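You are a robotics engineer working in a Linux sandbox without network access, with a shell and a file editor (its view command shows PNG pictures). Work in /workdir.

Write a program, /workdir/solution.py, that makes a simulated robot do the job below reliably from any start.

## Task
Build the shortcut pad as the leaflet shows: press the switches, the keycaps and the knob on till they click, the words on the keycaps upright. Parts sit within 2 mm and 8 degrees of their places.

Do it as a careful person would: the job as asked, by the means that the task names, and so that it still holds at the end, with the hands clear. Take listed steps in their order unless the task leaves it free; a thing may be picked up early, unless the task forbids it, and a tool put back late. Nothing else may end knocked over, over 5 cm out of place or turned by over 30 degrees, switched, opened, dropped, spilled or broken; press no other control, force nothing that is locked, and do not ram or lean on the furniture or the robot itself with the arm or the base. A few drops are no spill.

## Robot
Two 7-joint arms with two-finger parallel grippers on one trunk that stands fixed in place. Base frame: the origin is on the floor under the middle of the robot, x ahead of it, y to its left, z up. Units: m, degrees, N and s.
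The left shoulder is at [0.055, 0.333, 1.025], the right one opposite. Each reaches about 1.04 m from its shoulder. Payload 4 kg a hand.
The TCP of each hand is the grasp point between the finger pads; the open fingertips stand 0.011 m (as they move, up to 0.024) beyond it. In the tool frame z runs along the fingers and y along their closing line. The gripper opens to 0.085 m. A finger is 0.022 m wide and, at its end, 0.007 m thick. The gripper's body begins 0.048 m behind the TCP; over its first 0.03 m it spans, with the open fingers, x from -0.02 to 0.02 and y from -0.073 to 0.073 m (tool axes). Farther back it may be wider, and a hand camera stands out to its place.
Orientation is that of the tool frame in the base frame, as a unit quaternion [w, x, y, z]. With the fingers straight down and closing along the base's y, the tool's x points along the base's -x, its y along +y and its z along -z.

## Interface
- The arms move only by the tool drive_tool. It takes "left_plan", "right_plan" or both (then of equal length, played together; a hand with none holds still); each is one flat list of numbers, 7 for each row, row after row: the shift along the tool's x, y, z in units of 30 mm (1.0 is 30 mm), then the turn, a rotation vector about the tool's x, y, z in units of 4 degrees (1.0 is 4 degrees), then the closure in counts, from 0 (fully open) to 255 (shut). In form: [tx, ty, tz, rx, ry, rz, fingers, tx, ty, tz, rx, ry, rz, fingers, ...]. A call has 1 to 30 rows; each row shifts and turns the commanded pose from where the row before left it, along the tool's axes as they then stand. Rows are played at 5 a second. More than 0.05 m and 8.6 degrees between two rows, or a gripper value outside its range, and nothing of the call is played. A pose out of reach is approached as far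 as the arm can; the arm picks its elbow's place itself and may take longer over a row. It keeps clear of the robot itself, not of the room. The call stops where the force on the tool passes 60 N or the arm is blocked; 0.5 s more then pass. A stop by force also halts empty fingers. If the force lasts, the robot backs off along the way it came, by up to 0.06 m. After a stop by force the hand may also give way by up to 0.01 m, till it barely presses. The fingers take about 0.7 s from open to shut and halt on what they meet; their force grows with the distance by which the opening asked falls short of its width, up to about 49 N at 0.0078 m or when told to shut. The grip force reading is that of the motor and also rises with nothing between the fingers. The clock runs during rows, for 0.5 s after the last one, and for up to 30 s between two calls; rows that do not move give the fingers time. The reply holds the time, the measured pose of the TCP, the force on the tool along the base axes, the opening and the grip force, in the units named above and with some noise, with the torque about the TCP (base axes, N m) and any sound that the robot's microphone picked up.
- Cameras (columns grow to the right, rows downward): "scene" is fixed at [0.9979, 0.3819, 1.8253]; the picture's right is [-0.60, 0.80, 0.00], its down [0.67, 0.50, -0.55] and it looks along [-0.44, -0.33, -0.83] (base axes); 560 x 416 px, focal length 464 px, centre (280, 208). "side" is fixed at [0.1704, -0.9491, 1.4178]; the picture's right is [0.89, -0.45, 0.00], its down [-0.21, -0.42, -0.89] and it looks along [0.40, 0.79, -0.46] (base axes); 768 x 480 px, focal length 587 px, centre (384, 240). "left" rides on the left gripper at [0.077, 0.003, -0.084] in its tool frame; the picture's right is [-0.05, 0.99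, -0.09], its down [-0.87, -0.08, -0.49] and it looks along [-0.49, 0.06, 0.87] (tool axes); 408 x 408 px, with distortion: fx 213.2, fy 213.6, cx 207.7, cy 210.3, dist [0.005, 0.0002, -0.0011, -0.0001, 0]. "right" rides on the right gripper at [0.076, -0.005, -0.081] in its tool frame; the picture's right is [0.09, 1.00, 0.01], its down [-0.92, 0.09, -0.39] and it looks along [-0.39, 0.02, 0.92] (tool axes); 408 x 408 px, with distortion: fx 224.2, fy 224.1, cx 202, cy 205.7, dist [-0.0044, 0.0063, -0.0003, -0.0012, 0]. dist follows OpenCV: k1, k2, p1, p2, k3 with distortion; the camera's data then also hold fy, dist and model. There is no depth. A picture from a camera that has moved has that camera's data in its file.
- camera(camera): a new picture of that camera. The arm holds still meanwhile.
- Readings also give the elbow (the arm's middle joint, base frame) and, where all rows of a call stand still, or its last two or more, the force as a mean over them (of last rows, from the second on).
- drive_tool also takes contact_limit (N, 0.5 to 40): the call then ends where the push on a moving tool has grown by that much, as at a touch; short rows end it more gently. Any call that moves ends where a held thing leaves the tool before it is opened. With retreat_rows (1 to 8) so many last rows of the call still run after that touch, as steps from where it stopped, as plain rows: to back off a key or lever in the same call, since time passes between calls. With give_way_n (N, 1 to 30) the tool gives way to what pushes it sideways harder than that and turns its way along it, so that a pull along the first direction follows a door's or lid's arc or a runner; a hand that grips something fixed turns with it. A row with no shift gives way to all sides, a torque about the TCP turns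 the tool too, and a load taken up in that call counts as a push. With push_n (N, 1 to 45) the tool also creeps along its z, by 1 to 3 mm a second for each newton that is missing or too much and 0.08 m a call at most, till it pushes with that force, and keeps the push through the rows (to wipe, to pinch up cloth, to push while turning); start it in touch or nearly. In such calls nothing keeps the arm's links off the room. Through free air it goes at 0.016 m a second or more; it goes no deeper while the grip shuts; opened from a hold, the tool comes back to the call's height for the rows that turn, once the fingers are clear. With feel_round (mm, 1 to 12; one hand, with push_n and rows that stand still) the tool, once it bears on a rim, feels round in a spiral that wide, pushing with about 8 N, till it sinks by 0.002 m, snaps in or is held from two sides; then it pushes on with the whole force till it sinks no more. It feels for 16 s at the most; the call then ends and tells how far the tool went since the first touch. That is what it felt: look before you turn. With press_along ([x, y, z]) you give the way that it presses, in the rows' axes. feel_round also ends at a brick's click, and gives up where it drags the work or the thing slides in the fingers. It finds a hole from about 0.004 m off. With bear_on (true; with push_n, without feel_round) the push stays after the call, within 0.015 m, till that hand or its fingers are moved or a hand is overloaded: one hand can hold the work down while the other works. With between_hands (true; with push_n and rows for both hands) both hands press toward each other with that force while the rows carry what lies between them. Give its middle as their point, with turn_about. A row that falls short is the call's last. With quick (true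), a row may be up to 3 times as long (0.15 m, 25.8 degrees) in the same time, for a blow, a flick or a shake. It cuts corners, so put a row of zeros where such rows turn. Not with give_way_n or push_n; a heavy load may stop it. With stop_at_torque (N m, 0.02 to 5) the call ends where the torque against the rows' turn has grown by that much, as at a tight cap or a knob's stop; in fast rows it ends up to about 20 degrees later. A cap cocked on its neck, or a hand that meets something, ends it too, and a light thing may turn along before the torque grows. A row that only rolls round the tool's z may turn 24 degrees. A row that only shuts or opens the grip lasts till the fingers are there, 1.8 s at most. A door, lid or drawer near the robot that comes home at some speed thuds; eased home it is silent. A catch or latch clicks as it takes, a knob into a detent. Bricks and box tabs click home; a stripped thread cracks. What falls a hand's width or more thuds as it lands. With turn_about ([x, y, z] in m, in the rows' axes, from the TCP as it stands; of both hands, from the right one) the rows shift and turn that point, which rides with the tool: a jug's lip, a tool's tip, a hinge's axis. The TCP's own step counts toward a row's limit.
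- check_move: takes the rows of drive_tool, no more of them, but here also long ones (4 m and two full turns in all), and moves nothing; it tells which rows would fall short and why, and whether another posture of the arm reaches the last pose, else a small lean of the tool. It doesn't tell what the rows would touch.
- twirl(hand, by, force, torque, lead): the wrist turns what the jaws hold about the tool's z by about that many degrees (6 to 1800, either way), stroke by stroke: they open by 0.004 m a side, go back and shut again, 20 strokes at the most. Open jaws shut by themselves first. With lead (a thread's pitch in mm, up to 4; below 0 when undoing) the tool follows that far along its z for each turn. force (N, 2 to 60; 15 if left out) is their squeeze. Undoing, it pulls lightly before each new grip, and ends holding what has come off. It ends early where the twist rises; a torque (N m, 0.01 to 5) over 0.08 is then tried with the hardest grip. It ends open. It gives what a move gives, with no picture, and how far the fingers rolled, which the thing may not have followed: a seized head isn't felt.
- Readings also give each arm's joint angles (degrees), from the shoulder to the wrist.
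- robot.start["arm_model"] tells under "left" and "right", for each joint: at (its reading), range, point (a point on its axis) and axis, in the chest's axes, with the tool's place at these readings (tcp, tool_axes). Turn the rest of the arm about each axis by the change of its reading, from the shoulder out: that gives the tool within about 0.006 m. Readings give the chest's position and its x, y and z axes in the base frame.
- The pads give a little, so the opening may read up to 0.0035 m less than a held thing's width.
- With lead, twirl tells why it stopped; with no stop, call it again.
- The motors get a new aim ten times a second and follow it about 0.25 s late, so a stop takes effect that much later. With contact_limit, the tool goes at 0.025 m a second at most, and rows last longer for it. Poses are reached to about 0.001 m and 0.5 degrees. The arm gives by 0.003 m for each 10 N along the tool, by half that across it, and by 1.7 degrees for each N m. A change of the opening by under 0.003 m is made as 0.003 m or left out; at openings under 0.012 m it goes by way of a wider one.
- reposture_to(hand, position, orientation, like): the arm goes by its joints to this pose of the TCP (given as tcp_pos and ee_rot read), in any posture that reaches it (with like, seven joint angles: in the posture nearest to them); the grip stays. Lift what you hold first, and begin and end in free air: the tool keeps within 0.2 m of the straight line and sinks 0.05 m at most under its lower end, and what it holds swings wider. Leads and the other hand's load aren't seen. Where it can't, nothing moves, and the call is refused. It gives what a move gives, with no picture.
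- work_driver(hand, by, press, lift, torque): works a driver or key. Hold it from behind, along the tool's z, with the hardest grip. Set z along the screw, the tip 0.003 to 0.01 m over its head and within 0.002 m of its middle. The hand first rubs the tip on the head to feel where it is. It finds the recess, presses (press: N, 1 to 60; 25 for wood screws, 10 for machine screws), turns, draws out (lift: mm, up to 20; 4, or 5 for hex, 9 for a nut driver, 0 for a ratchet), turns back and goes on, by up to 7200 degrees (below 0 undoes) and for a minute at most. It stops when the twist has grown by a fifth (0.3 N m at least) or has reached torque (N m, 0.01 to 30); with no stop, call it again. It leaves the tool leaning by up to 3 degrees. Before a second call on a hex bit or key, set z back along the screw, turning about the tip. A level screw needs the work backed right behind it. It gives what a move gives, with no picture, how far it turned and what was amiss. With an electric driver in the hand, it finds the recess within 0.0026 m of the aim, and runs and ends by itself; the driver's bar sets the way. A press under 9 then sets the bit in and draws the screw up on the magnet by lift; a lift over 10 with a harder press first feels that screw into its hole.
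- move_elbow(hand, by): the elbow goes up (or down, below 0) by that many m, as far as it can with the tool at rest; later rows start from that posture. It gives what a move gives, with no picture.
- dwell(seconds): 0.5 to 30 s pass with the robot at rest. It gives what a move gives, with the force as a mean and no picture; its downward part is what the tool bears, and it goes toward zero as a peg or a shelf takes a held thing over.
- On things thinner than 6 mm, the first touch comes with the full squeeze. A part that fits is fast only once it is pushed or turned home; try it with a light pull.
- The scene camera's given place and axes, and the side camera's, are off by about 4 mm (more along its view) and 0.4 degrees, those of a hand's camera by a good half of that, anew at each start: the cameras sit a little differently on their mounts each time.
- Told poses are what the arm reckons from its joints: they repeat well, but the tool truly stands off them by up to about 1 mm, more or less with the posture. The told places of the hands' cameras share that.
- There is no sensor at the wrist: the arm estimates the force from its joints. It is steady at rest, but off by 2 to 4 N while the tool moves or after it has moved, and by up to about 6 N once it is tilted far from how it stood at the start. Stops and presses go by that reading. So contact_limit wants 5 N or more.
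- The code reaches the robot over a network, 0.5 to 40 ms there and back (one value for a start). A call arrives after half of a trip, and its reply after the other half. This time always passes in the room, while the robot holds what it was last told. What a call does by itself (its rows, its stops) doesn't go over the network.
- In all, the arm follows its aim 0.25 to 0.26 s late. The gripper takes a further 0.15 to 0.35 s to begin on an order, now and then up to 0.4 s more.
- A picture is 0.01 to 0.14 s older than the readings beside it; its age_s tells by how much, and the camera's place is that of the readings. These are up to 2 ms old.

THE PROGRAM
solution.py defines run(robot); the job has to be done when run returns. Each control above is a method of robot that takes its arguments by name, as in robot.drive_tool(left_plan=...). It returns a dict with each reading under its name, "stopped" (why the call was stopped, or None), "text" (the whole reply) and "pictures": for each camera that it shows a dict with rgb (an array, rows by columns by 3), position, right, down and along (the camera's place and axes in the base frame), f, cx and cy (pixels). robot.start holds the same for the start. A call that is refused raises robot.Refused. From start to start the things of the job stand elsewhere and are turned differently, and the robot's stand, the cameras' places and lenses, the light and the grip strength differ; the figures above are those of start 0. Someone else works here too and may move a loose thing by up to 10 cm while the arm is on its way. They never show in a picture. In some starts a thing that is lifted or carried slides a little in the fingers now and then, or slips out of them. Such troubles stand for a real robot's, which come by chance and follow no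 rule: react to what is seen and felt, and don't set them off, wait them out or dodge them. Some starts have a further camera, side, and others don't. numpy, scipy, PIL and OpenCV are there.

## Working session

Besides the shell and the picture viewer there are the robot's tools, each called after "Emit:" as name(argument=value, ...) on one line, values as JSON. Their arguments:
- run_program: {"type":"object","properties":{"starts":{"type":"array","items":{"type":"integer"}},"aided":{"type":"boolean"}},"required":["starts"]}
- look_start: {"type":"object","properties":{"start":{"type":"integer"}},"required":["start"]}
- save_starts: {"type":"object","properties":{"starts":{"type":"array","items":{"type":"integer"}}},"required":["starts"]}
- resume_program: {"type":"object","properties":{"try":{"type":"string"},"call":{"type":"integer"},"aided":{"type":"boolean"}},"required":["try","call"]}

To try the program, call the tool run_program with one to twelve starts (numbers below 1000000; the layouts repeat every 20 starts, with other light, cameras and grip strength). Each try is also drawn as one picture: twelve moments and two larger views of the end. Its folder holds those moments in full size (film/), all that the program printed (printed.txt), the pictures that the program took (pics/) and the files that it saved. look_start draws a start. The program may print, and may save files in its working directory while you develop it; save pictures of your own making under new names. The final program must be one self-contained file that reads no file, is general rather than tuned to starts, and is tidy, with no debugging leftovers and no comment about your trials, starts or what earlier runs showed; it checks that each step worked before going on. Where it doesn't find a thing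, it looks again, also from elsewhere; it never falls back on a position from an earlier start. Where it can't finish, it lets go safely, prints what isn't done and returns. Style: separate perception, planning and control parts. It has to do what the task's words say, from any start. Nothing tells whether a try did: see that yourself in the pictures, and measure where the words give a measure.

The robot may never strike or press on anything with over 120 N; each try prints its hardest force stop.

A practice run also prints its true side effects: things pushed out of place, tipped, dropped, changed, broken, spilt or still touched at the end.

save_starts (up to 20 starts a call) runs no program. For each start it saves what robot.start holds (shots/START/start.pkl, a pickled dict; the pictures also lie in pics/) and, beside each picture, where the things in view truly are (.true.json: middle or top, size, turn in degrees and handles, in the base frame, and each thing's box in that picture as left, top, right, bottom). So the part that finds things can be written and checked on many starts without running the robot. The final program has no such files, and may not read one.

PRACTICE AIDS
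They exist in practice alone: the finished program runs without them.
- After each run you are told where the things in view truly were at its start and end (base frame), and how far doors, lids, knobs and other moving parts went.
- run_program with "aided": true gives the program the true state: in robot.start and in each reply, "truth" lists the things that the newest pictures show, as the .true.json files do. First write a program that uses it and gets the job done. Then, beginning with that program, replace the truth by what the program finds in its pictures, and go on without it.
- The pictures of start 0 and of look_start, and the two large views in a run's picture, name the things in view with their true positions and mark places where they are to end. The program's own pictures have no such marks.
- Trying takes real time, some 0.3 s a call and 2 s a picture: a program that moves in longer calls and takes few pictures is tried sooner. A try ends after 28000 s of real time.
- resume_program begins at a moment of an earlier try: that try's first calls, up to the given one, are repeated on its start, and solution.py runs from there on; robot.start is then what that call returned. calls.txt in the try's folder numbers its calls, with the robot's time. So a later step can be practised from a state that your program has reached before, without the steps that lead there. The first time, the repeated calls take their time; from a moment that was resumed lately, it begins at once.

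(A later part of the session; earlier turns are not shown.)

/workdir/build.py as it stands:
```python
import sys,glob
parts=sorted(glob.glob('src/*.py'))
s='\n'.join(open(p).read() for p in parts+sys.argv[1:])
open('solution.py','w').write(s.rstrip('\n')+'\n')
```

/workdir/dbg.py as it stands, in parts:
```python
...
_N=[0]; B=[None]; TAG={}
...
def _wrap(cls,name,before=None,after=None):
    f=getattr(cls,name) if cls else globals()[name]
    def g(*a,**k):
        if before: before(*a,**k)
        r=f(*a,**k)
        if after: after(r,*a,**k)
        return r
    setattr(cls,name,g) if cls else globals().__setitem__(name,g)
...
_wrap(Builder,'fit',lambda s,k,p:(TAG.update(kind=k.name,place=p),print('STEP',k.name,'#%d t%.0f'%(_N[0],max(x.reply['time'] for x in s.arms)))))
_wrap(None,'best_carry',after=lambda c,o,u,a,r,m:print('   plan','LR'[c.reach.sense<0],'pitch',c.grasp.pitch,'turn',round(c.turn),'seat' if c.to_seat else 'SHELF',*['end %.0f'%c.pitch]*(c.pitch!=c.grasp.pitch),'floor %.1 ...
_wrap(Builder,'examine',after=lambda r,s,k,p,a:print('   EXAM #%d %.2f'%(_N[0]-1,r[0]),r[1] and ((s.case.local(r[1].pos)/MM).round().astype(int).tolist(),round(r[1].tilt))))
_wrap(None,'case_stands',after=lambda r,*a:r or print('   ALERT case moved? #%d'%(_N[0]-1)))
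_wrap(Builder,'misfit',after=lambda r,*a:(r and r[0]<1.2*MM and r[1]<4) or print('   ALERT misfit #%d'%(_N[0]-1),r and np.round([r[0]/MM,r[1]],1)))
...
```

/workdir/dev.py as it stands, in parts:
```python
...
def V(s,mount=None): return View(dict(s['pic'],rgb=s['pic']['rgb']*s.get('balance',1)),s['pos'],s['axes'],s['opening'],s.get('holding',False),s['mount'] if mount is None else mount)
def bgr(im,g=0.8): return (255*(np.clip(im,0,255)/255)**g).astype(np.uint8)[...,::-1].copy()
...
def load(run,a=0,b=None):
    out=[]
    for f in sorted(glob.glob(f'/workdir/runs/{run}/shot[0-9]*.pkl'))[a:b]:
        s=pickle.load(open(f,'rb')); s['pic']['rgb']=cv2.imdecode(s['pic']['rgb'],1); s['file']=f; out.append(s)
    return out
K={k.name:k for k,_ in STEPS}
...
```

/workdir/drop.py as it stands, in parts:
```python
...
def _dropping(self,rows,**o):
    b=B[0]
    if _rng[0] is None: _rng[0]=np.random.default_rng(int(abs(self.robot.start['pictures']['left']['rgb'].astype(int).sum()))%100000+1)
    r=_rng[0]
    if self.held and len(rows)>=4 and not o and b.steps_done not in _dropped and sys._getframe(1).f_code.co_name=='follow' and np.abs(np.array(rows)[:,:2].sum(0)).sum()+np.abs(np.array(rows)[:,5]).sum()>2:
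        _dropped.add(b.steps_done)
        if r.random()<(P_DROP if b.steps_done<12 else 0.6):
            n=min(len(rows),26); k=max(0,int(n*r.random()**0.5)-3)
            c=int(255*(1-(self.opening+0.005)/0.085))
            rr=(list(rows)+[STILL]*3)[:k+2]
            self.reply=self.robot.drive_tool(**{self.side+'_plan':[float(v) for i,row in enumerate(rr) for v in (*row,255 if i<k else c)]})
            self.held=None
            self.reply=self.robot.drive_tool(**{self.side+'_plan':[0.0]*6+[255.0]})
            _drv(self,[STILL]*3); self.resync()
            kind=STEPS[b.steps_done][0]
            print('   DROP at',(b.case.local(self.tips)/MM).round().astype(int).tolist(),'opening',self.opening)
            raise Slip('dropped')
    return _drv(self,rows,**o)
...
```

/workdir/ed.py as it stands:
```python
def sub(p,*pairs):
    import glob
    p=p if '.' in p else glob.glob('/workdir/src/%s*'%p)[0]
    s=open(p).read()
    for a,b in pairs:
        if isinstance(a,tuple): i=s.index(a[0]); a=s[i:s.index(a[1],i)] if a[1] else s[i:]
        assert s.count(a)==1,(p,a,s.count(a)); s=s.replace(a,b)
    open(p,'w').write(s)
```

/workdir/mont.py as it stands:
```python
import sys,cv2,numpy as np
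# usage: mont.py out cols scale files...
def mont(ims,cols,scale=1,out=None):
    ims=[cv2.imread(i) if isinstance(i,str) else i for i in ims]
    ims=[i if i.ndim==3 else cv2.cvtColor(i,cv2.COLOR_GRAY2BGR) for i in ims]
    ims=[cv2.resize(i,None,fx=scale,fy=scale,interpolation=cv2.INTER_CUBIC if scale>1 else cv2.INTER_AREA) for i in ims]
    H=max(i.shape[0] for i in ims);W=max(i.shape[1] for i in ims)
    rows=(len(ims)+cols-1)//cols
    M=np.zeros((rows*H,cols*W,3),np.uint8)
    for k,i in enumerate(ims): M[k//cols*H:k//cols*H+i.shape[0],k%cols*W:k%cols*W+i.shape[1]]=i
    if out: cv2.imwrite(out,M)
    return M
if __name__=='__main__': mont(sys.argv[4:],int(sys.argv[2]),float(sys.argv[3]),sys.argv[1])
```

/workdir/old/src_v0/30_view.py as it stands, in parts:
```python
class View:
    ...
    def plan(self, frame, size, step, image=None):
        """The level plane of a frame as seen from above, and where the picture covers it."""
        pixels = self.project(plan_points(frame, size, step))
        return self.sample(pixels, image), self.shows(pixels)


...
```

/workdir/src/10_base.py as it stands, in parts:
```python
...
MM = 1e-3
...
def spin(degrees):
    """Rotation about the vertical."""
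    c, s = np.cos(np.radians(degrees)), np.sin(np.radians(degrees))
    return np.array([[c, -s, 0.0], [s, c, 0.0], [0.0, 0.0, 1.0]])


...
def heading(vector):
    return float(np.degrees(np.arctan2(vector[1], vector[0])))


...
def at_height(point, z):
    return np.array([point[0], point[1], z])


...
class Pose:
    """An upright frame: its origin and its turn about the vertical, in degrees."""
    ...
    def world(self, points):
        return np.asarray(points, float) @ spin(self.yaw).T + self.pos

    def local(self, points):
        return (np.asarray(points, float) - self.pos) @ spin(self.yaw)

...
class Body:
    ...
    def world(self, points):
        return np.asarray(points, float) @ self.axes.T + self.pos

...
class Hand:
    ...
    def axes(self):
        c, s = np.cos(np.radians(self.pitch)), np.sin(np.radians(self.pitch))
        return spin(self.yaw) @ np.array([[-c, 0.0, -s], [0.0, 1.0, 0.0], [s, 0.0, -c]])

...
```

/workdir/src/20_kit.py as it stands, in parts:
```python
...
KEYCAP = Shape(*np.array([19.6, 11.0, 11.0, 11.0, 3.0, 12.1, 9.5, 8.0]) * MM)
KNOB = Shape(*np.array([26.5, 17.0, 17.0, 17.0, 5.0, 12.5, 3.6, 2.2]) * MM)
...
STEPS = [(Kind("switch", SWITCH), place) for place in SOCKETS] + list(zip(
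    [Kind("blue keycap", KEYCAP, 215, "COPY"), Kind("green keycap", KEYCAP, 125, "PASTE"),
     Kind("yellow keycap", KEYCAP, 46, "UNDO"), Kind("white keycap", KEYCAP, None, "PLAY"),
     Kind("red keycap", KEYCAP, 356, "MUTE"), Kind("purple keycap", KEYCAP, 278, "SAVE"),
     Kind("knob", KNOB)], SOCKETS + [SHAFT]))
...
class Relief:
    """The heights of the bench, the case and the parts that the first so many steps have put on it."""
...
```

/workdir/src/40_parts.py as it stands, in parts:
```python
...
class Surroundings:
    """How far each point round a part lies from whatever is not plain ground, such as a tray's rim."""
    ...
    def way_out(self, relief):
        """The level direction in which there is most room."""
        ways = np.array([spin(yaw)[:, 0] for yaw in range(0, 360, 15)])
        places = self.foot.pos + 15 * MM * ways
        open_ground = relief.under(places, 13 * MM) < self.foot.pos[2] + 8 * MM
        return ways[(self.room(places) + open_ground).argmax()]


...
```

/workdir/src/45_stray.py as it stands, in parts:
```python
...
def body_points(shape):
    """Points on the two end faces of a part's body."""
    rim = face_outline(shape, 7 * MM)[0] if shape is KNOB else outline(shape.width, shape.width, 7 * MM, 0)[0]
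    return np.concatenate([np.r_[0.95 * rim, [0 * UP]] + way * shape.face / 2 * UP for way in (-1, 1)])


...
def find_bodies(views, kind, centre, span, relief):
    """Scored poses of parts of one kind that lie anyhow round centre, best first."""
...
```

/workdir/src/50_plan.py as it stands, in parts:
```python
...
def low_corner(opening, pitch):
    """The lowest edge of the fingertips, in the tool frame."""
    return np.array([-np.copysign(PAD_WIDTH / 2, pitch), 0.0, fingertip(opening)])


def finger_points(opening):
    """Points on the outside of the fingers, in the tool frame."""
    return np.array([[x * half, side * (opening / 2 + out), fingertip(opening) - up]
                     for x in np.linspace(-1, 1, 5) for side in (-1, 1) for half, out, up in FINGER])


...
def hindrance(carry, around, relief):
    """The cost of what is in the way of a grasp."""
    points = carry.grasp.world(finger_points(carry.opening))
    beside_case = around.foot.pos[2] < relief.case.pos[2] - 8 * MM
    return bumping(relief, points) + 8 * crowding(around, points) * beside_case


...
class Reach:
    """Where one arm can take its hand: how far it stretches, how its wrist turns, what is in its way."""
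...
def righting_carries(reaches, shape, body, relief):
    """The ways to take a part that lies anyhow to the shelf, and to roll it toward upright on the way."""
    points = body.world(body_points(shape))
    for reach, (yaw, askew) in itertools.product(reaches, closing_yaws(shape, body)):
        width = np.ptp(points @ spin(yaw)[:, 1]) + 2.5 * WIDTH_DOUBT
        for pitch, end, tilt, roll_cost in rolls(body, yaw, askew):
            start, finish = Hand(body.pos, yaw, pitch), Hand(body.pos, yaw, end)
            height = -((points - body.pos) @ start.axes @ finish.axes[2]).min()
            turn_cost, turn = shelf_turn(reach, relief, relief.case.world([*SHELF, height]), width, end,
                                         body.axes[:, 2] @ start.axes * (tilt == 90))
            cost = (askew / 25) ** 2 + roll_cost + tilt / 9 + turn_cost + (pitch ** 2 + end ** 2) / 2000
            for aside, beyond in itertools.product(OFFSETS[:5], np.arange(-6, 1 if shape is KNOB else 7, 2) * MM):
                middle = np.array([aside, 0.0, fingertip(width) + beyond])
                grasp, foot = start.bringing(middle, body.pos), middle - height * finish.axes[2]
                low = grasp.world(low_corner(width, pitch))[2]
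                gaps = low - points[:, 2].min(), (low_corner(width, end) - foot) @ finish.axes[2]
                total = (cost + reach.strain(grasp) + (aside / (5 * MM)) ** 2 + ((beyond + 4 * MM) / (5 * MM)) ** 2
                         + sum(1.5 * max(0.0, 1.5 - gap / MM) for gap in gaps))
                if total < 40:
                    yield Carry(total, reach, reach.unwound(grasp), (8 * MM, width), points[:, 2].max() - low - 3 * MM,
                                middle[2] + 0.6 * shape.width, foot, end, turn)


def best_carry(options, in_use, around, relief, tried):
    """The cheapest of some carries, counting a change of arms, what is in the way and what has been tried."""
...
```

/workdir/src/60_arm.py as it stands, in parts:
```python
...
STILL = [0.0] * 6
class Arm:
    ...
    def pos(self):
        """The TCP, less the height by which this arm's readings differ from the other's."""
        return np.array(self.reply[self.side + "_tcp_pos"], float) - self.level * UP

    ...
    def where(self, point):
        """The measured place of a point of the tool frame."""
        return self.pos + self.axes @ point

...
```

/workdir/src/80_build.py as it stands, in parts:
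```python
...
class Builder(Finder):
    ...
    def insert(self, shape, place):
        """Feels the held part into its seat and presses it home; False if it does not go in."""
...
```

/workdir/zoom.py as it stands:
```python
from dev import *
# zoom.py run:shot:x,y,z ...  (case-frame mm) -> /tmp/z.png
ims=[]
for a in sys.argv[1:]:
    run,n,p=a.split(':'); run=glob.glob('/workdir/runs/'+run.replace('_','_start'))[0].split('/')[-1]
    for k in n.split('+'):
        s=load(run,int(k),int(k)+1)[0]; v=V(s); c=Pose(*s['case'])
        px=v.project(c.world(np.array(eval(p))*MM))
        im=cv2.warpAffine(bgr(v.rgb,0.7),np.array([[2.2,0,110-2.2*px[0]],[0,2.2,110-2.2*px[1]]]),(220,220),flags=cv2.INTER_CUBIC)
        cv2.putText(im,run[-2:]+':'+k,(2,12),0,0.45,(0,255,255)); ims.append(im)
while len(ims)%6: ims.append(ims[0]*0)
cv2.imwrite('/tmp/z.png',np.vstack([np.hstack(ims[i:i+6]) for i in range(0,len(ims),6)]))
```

```bash
cd /workdir && cat > t_r.py <<'EOF'
from dev import *
ims=[]; R=[Reach('right'),Reach('left')]
for a in sys.argv[1:]:
    run,n,p=a.split(':'); n=int(n); run=run.replace('_','_start')
    S=load(run,n-4,n+1); vs=[V(s) for s in S]; c=Pose(*S[0]['case']); k=K[S[0]['kind']]; rel=Relief(c,S[0]['done']); t=time.time()
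    sc,body=find_bodies(vs,k,c.world(np.array([*eval(p),0])*MM),0.04,rel)[0]; t1=time.time()
    h=body.world(body_points(k.shape))[:,2]
    foot=Pose(at_height(body.pos,h.min()),heading(min(body.axes.T,key=lambda a:abs(a[2]))))
    ar=Surroundings(vs[0],k.shape,foot)
    cy=best_carry(righting_carries(R,k.shape,body,rel),R[S[0]['side']=='left'],ar,rel,[])
    print(a,'%.2f tilt %d'%(sc,body.tilt),'LR'[cy.reach.sense<0],cy.grasp.pitch,'>',round(cy.pitch),'turn',cy.turn,'cost %.1f+%.1f'%(cy.cost,hindrance(cy,ar,rel)),'open %.0f lee %.1f'%(cy.opening/MM,cy.leeway/MM),'t %.1f %.1f'%(t1-t,time.time()-t1))
    im=bgr(ar.plan.rgb,0.6); im[ar.distance==0]=im[ar.distance==0]*0.5+np.array([100,0,100])
    P=cy.grasp.world(finger_points(cy.opening))
    for q in foot.local(P[P[:,2]<foot.pos[2]+12*MM]): cv2.circle(im,tuple((q[:2]/ar.plan.step+100).astype(int).tolist()),1,(0,255,255),-1)
    w=ar.way_out(rel)@spin(foot.yaw); cv2.arrowedLine(im,(100,100),tuple((100+30*w[:2]).astype(int).tolist()),(0,0,255))
    ims.append(im[::-1])
while len(ims)%5: ims.append(ims[0]*0)
cv2.imwrite('/tmp/z.png',np.vstack([np.hstack(ims[i:i+5]) for i in range(0,len(ims),5)]))
EOF
python3 t_r.py 021_41:29:113,-32 021_41:36:109,-31 021_41:125:101,-19 021_42:160:57,32 021_43:268:-129,1 021_44:71:-57,-15 021_44:77:-59,-19 021_44:237:57,35 021_51:85:55,34 021_51:29:95,-27
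```

```text
021_41:29:113,-32 0.82 tilt 6 R 12 > 7 turn 270 cost 3.8+1.2 open 24 lee 2.2 t 2.1 2.1
021_41:36:109,-31 0.88 tilt 13 R 24 > 12 turn 270 cost 2.2+1.3 open 24 lee 9.4 t 2.6 2.0
021_41:125:101,-19 0.95 tilt 80 R 24 > 24 turn 225 cost 17.1+1.2 open 27 lee 8.4 t 3.5 2.7
021_42:160:57,32 1.00 tilt 92 L 0 > 0 turn 90 cost 11.1+0.0 open 29 lee 11.3 t 1.8 2.2
021_43:268:-129,1 0.99 tilt 180 R 0 > 0 turn 270 cost 25.1+1.2 open 27 lee -3.5 t 1.7 2.5
021_44:71:-57,-15 0.84 tilt 109 L -24 > 42 turn 225 cost 6.9+0.0 open 23 lee 10.1 t 3.4 2.3
021_44:77:-59,-19 0.95 tilt 22 R -12 > 5 turn 315 cost 1.5+0.0 open 27 lee 12.5 t 3.4 2.4
021_44:237:57,35 0.86 tilt 90 R -24 > 42 turn 315 cost 6.9+0.0 open 27 lee 10.8 t 0.6 2.5
021_51:85:55,34 0.81 tilt 102 R 0 > 0 turn 90 cost 10.5+0.0 open 24 lee 9.5 t 3.4 2.0
021_51:29:95,-27 0.77 tilt 147 R -12 > 42 turn 225 cost 17.1+1.2 open 24 lee 1.9 t 3.4 2.0
```

View /tmp/z.png

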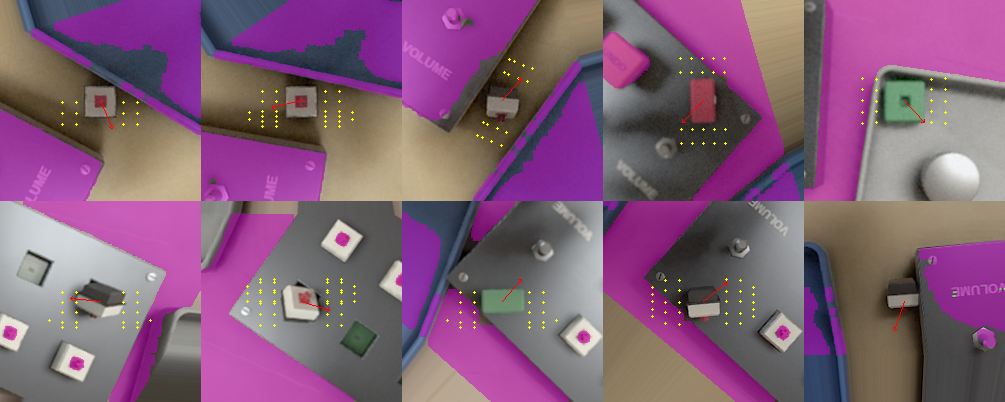

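```bash
cd /workdir && cat > /tmp/e.py <<'EOF'
import sys; sys.path.insert(0,'/workdir')
from ed import sub
sub('50',('np.arange(-6, 1 if shape is KNOB else 7, 2) * MM','np.arange(-6, 3 if shape is KEYCAP else 1, 2) * MM'),
('''                low = grasp.world(low_corner(width, pitch))[2]
                gaps = low - points[:, 2].min(), (low_corner(width, end) - foot) @ finish.axes[2]
''','''                gaps = (grasp.world(low_corner(width, pitch))[2] - points[:, 2].min(),
                        (low_corner(width, end) - foot) @ finish.axes[2])
'''),('points[:, 2].max() - low - 3 * MM,','3 * MM - beyond,'))
sub('dbg.py',("hindrance(c,a,r,m))","hindrance(c,a,r))"),
(("_wrap(Builder,'examine'","_wrap(None,'case_stands'"),'''_wrap(Builder,'examine',after=lambda r,s,k,p,a:print('   EXAM #%d'%(_N[0]-1),*['%.2f %s %d'%(f,(s.case.local(b.pos)/MM).round().astype(int).tolist(),b.tilt) for f,b in r[0][:2] if f>0.6]))
_wrap(Builder,'draw_out',lambda s,t,w:print('   DRAW',(w@spin(s.case.yaw)).round(1)[:2]))
def _lg(s):
    f=sys._getframe(2)
    if f.f_code.co_name=='pick': L=f.f_locals; print('   grip %.1f of %.1f high %.1f/%.1f'%(s.arm.opening/MM,L['carry'].widths[1]/MM,(s.arm.where(L['corner'])-L['grasp'].world(L['corner']))[2]/MM,L['carry'].leeway/MM))
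_wrap(Builder,'let_go',_lg)
'''))
sub('drop.py',("            kind=STEPS","            if self.opening>8*MM: self.held=_h\n            kind=STEPS"),("            self.held=None\n","            _h,self.held=self.held,None\n"),("rr=(list(rows)+[STILL]*3)[:k+2]","rr=(list(rows)+[STILL]*3)[:k+2]+[STILL]"))
EOF
python3 /tmp/e.py; python3 t_r.py 021_41:29:113,-32 021_43:268:-129,1 021_51:29:95,-27 021_43:244:57,34; python3 build.py dbg.py drop.py; python3 -c "import solution"
```

```text
021_41:29:113,-32 0.82 tilt 6 R 24 > 24 turn 270 cost 5.2+2.9 open 28 lee 3.0 t 2.3 1.7
021_43:268:-129,1 0.99 tilt 180 R 0 > 0 turn 270 cost 21.1+8.0 open 27 lee 7.0 t 1.7 2.4
021_51:29:95,-27 0.77 tilt 147 R 35 > 35 turn 315 cost 27.3+1.2 open 27 lee 3.0 t 3.4 1.9
021_43:244:57,34 0.99 tilt 180 R 42 > -35 turn 0 cost 15.7+0.0 open 27 lee 1.0 t 1.3 1.9
```

Emit:
run_program(starts=[41,42,43,44,51,52], aided=true)

```text
start 41: the program ran to its end; ended at 971 s after 662 calls; force stops 0; side effects: none; picture: runs/022_start41/film.png
truly, at the start (base frame, m): shortcut pad case middle [0.647, 0.02, 0.866], turned -67.0 degrees; key switch middle [0.711, -0.162, 0.863], turned -173.0 degrees; key switch middle [0.727, -0.195, 0.863], turned 7.0 degrees; key switch middle [0.723, -0.261, 0.863], turned 14.0 degrees; key switch middle [0.654, -0.171, 0.863], turned -173.0 degrees; key switch middle [0.67, -0.224, 0.863], turned -23.0 degrees; key switch middle [0.664, -0.262, 0.863], turned -25.0 degrees; blue keycap middle [0.539, 0.235, 0.859], turned 117.0 degrees; green keycap middle [0.509, 0.332, 0.859], turned -119.0 degrees; yellow keycap middle [0.558, 0.29, 0.859], turned 82.0 degrees; white keycap middle [0.582, 0.32, 0.859], turned -133.0 degrees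; red keycap middle [0.579, 0.246, 0.859], turned 155.0 degrees; purple keycap middle [0.524, 0.268, 0.859], turned -26.0 degrees; volume knob middle [0.57, 0.196, 0.862], turned 63.0 degrees; keycap tray middle [0.559, 0.247, 0.864], turned -72.0 degrees
truly, at the end (base frame, m): shortcut pad case middle [0.649, 0.017, 0.866], turned -66.0 degrees; key switch middle [0.642, 0.079, 0.873], turned 114.0 degrees; key switch middle [0.608, 0.064, 0.873], turned -66.0 degrees; key switch middle [0.638, -0.003, 0.873], turned -66.0 degrees; key switch middle [0.657, 0.046, 0.873], turned -156.0 degrees; key switch middle [0.672, 0.012, 0.873], turned 24.0 degrees; key switch middle [0.623, 0.031, 0.873], turned -155.0 degrees; blue keycap middle [0.642, 0.079, 0.883], turned -66.0 degrees; green keycap middle [0.657, 0.046, 0.883], turned -66.0 degrees; yellow keycap middle [0.672, 0.012, 0.883], turned -66.0 degrees; white keycap middle [0.608, 0.064, 0.883], turned -66.0 degrees; red keycap middle [0.623, 0.031, 0.883], turned -66.0 degrees; purple keycap middle [0.638, -0.003, 0.883], turned -66.0 degrees; volume knob middle [0.674, -0.038, 0.881], turned -3.0 degrees

start 42: the program ran to its end; ended at 957 s after 676 calls; force stops 0; side effects: none; picture: runs/022_start42/film.png
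truly, at the start (base frame, m): shortcut pad case middle [0.627, 0.136, 0.869], turned -76.0 degrees; key switch middle [0.705, -0.019, 0.865], turned -82.0 degrees; key switch middle [0.712, -0.07, 0.865], turned -82.0 degrees; key switch middle [0.72, -0.122, 0.865], turned -82.0 degrees; key switch middle [0.658, -0.026, 0.865], turned -82.0 degrees; key switch middle [0.665, -0.077, 0.865], turned -82.0 degrees; key switch middle [0.672, -0.129, 0.865], turned -82.0 degrees; blue keycap middle [0.566, 0.397, 0.862], turned -76.0 degrees; green keycap middle [0.602, 0.457, 0.862], turned -76.0 degrees; yellow keycap middle [0.579, 0.35, 0.862], turned -76.0 degrees; white keycap middle [0.626, 0.362, 0.862], turned -76.0 degrees; red keycap middle [0.614, 0.409, 0.862], turned -76.0 degrees; purple keycap middle [0.554, 0.445, 0.862], turned -76.0 degrees; volume knob middle [0.618, 0.304, 0.865], turned -76.0 degrees; keycap tray middle [0.6, 0.375, 0.868], turned -76.0 degrees; shortcut pad leaflet middle [0.782, -0.414, 0.979], turned -77.0 degrees
truly, at the end (base frame, m): shortcut pad case middle [0.633, 0.132, 0.869], turned -75.0 degrees; key switch middle [0.636, 0.194, 0.876], turned -76.0 degrees; key switch middle [0.645, 0.158, 0.876], turned 14.0 degrees; key switch middle [0.619, 0.113, 0.876], turned -75.0 degrees; key switch middle [0.655, 0.123, 0.876], turned 14.0 degrees; key switch middle [0.6, 0.185, 0.876], turned 104.0 degrees; key switch middle [0.609, 0.149, 0.876], turned -75.0 degrees; blue keycap middle [0.636, 0.194, 0.886], turned -75.0 degrees; green keycap middle [0.645, 0.158, 0.886], turned -75.0 degrees; yellow keycap middle [0.655, 0.123, 0.886], turned -75.0 degrees; white keycap middle [0.6, 0.185, 0.886], turned -75.0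 degrees; red keycap middle [0.609, 0.149, 0.886], turned -75.0 degrees; purple keycap middle [0.619, 0.113, 0.886], turned -76.0 degrees; volume knob middle [0.648, 0.073, 0.883], turned -62.0 degrees; keycap tray middle [0.6, 0.375, 0.868], turned -76.0 degrees

start 43: the program ran to its end; ended at 1271 s after 885 calls; force stops 0; side effects: none; picture: runs/022_start43/film.png
truly, at the start (base frame, m): shortcut pad case middle [0.63, -0.137, 0.875], turned -92.0 degrees; key switch middle [0.648, -0.351, 0.872], turned -150.0 degrees; key switch middle [0.639, -0.387, 0.872], turned 34.0 degrees; key switch middle [0.589, -0.43, 0.872], turned -5.0 degrees; key switch middle [0.613, -0.321, 0.872], turned 80.0 degrees; key switch middle [0.589, -0.366, 0.872], turned 48.0 degrees; key switch middle [0.543, -0.398, 0.872], turned -145.0 degrees; blue keycap middle [0.726, 0.174, 0.869], turned -29.0 degrees; green keycap middle [0.661, 0.126, 0.869], turned 46.0 degrees; yellow keycap middle [0.674, 0.081, 0.869], turned 32.0 degrees; white keycap middle [0.714, 0.122, 0.869], turned -67.0 degrees; red keycap middle [0.671, 0.183, 0.869], turned 5.0 degrees; purple keycap middle [0.724, 0.089, 0.869], turned 107.0 degrees; volume knob middle [0.671, 0.015, 0.872], turned -144.0 degrees; switch tray middle [0.612, -0.369, 0.875], turned -123.0 degrees; keycap tray middle [0.694, 0.085, 0.875], turned -97.0 degrees
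truly, at the end (base frame, m): shortcut pad case middle [0.63, -0.137, 0.875], turned -92.0 degrees; key switch middle [0.612, -0.114, 0.882], turned -92.0 degrees; key switch middle [0.613, -0.077, 0.882], turned -2.0 degrees; key switch middle [0.611, -0.151, 0.882], turned -91.0 degrees; key switch middle [0.649, -0.115, 0.882], turned 88.0 degrees; key switch middle [0.65, -0.078, 0.882], turned 89.0 degrees; key switch middle [0.648, -0.152, 0.882], turned -92.0 degrees; blue keycap middle [0.65, -0.078, 0.892], turned -92.0 degrees; green keycap middle [0.649, -0.115, 0.892], turned -92.0 degrees; yellow keycap middle [0.648, -0.152, 0.892], turned -92.0 degrees; white keycap middle [0.613, -0.077, 0.892], turned -91.0 degrees; red keycap middle [0.612, -0.114, 0.892], turned -91.0 degrees; purple keycap middle [0.611, -0.151, 0.892], turned -92.0 degrees; volume knob middle [0.628, -0.197, 0.89], turned 145.0 degrees; switch tray middle [0.613, -0.368, 0.875], turned -124.0 degrees; shortcut pad leaflet middle [0.552, -0.712, 0.983], turned -98.0 degrees

start 44: the program ran to its end; ended at 875 s after 588 calls; force stops 0; side effects: none; picture: runs/022_start44/film.png
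truly, at the start (base frame, m): shortcut pad case middle [0.513, -0.049, 0.877], turned -108.0 degrees; key switch middle [0.571, -0.21, 0.874], turned -135.0 degrees; key switch middle [0.547, -0.245, 0.874], turned 34.0 degrees; key switch middle [0.569, -0.328, 0.874], turned -114.0 degrees; key switch middle [0.503, -0.225, 0.874], turned 45.0 degrees; key switch middle [0.523, -0.279, 0.874], turned 159.0 degrees; key switch middle [0.508, -0.31, 0.874], turned -94.0 degrees; blue keycap middle [0.631, 0.253, 0.87], turned -56.0 degrees; green keycap middle [0.635, 0.133, 0.87], turned -158.0 degrees; yellow keycap middle [0.576, 0.205, 0.87], turned 150.0 degrees; white keycap middle [0.548, 0.167, 0.87], turned 53.0 degrees; red keycap middle [0.612, 0.195, 0.87], turned -85.0 degrees; purple keycap middle [0.574, 0.249, 0.87], turned 88.0 degrees; volume knob middle [0.562, 0.084, 0.873], turned 116.0 degrees; keycap tray middle [0.598, 0.166, 0.876], turned -99.0 degrees; switch tray middle [0.543, -0.262, 0.877], turned -86.0 degrees
truly, at the end (base frame, m): shortcut pad case middle [0.51, -0.059, 0.877], turned -108.0 degrees; key switch middle [0.511, 0.004, 0.884], turned -18.0 degrees; key switch middle [0.524, -0.078, 0.884], turned 72.0 degrees; key switch middle [0.489, -0.066, 0.884], turned -108.0 degrees; key switch middle [0.535, -0.042, 0.884], turned -18.0 degrees; key switch middle [0.546, -0.007, 0.884], turned 162.0 degrees; key switch middle [0.5, -0.031, 0.884], turned -18.0 degrees; blue keycap middle [0.546, -0.007, 0.894], turned -108.0 degrees; green keycap middle [0.535, -0.042, 0.894], turned -108.0 degrees; yellow keycap middle [0.524, -0.078, 0.894], turned -108.0 degrees; white keycap middle [0.511, 0.004, 0.894], turned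 -108.0 degrees; red keycap middle [0.5, -0.031, 0.894], turned -108.0 degrees; purple keycap middle [0.489, -0.066, 0.894], turned -107.0 degrees; volume knob middle [0.492, -0.116, 0.891], turned -110.0 degrees; shortcut pad leaflet middle [0.455, -0.591, 0.993], turned -98.0 degrees; switch tray middle [0.543, -0.262, 0.877], turned -86.0 degrees

start 51: the program ran to its end; ended at 1293 s after 883 calls; force stops 0; side effects: none; picture: runs/022_start51/film.png
truly, at the start (base frame, m): shortcut pad case middle [0.667, -0.127, 0.881], turned -112.0 degrees; key switch middle [0.619, -0.3, 0.878], turned 119.0 degrees; key switch middle [0.629, -0.337, 0.878], turned -145.0 degrees; key switch middle [0.606, -0.375, 0.878], turned -115.0 degrees; key switch middle [0.581, -0.291, 0.878], turned 74.0 degrees; key switch middle [0.571, -0.34, 0.878], turned -4.0 degrees; key switch middle [0.57, -0.371, 0.878], turned -103.0 degrees; blue keycap middle [0.632, 0.158, 0.874], turned 116.0 degrees; green keycap middle [0.629, 0.237, 0.874], turned 144.0 degrees; yellow keycap middle [0.579, 0.246, 0.874], turned -167.0 degrees; white keycap middle [0.664, 0.119, 0.874], turned 149.0 degrees; red keycap middle [0.598, 0.097, 0.874], turned -41.0 degrees; purple keycap middle [0.58, 0.17, 0.874], turned -97.0 degrees; volume knob middle [0.641, 0.082, 0.877], turned 72.0 degrees; switch tray middle [0.6, -0.333, 0.881], turned -107.0 degrees; rechargeable battery middle [0.707, -0.426, 0.89], turned -104.0 degrees
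truly, at the end (base frame, m): shortcut pad case middle [0.669, -0.132, 0.881], turned -112.0 degrees; key switch middle [0.694, -0.117, 0.888], turned 159.0 degrees; key switch middle [0.681, -0.152, 0.888], turned 158.0 degrees; key switch middle [0.674, -0.069, 0.888], turned -22.0 degrees; key switch middle [0.66, -0.103, 0.888], turned 69.0 degrees; key switch middle [0.708, -0.083, 0.888], turned -112.0 degrees; key switch middle [0.646, -0.138, 0.888], turned 159.0 degrees; blue keycap middle [0.708, -0.083, 0.898], turned -111.0 degrees; green keycap middle [0.694, -0.117, 0.898], turned -111.0 degrees; yellow keycap middle [0.681, -0.152, 0.898], turned -112.0 degrees; white keycap middle [0.674, -0.069, 0.898], turned -111.0 degrees; red keycap middle [0.66, -0.103, 0.898], turned -112.0 degrees; purple keycap middle [0.646, -0.138, 0.898], turned -111.0 degrees; volume knob middle [0.646, -0.187, 0.896], turned -170.0 degrees; shortcut pad leaflet middle [0.554, -0.646, 0.992], turned -94.0 degrees; switch tray middle [0.6, -0.333, 0.881], turned -107.0 degrees

start 52: the program ran to its end; ended at 1292 s after 918 calls; force stops 0; side effects: none; picture: runs/022_start52/film.png
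truly, at the start (base frame, m): shortcut pad case middle [0.57, -0.243, 0.884], turned -130.0 degrees; key switch middle [0.556, -0.41, 0.881], turned 57.0 degrees; key switch middle [0.526, -0.433, 0.881], turned 7.0 degrees; key switch middle [0.499, -0.495, 0.881], turned 11.0 degrees; key switch middle [0.526, -0.378, 0.881], turned 152.0 degrees; key switch middle [0.485, -0.396, 0.881], turned -122.0 degrees; key switch middle [0.442, -0.483, 0.881], turned 1.0 degrees; blue keycap middle [0.597, -0.005, 0.877], turned 134.0 degrees; green keycap middle [0.659, 0.037, 0.877], turned -32.0 degrees; yellow keycap middle [0.65, 0.076, 0.877], turned 127.0 degrees; white keycap middle [0.612, 0.038, 0.877], turned -35.0 degrees; red keycap middle [0.603, 0.115, 0.877], turned -56.0 degrees; purple keycap middle [0.636, -0.014, 0.877], turned -67.0 degrees; volume knob middle [0.608, -0.063, 0.88], turned 102.0 degrees; keycap tray middle [0.625, 0.021, 0.882], turned -96.0 degrees; sleeved wire on its holder middle [0.739, -0.192, 0.878], turned -58.0 degrees
truly, at the end (base frame, m): shortcut pad case middle [0.57, -0.245, 0.884], turned -131.0 degrees; key switch middle [0.624, -0.212, 0.891], turned 49.0 degrees; key switch middle [0.547, -0.244, 0.891], turned 138.0 degrees; key switch middle [0.596, -0.188, 0.891], turned -41.0 degrees; key switch middle [0.599, -0.24, 0.891], turned 139.0 degrees; key switch middle [0.575, -0.268, 0.891], turned -41.0 degrees; key switch middle [0.571, -0.216, 0.891], turned 49.0 degrees; blue keycap middle [0.624, -0.212, 0.901], turned -131.0 degrees; green keycap middle [0.599, -0.24, 0.901], turned -131.0 degrees; yellow keycap middle [0.575, -0.268, 0.901], turned -131.0 degrees; white keycap middle [0.596, -0.188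, 0.901], turned -131.0 degrees; red keycap middle [0.571, -0.216, 0.901], turned -131.0 degrees; purple keycap middle [0.547, -0.244, 0.901], turned -132.0 degrees; volume knob middle [0.531, -0.29, 0.899], turned 122.0 degrees; switch tray middle [0.509, -0.439, 0.884], turned -116.0 degrees; rechargeable battery middle [0.617, -0.491, 0.893], turned -72.0 degrees
```

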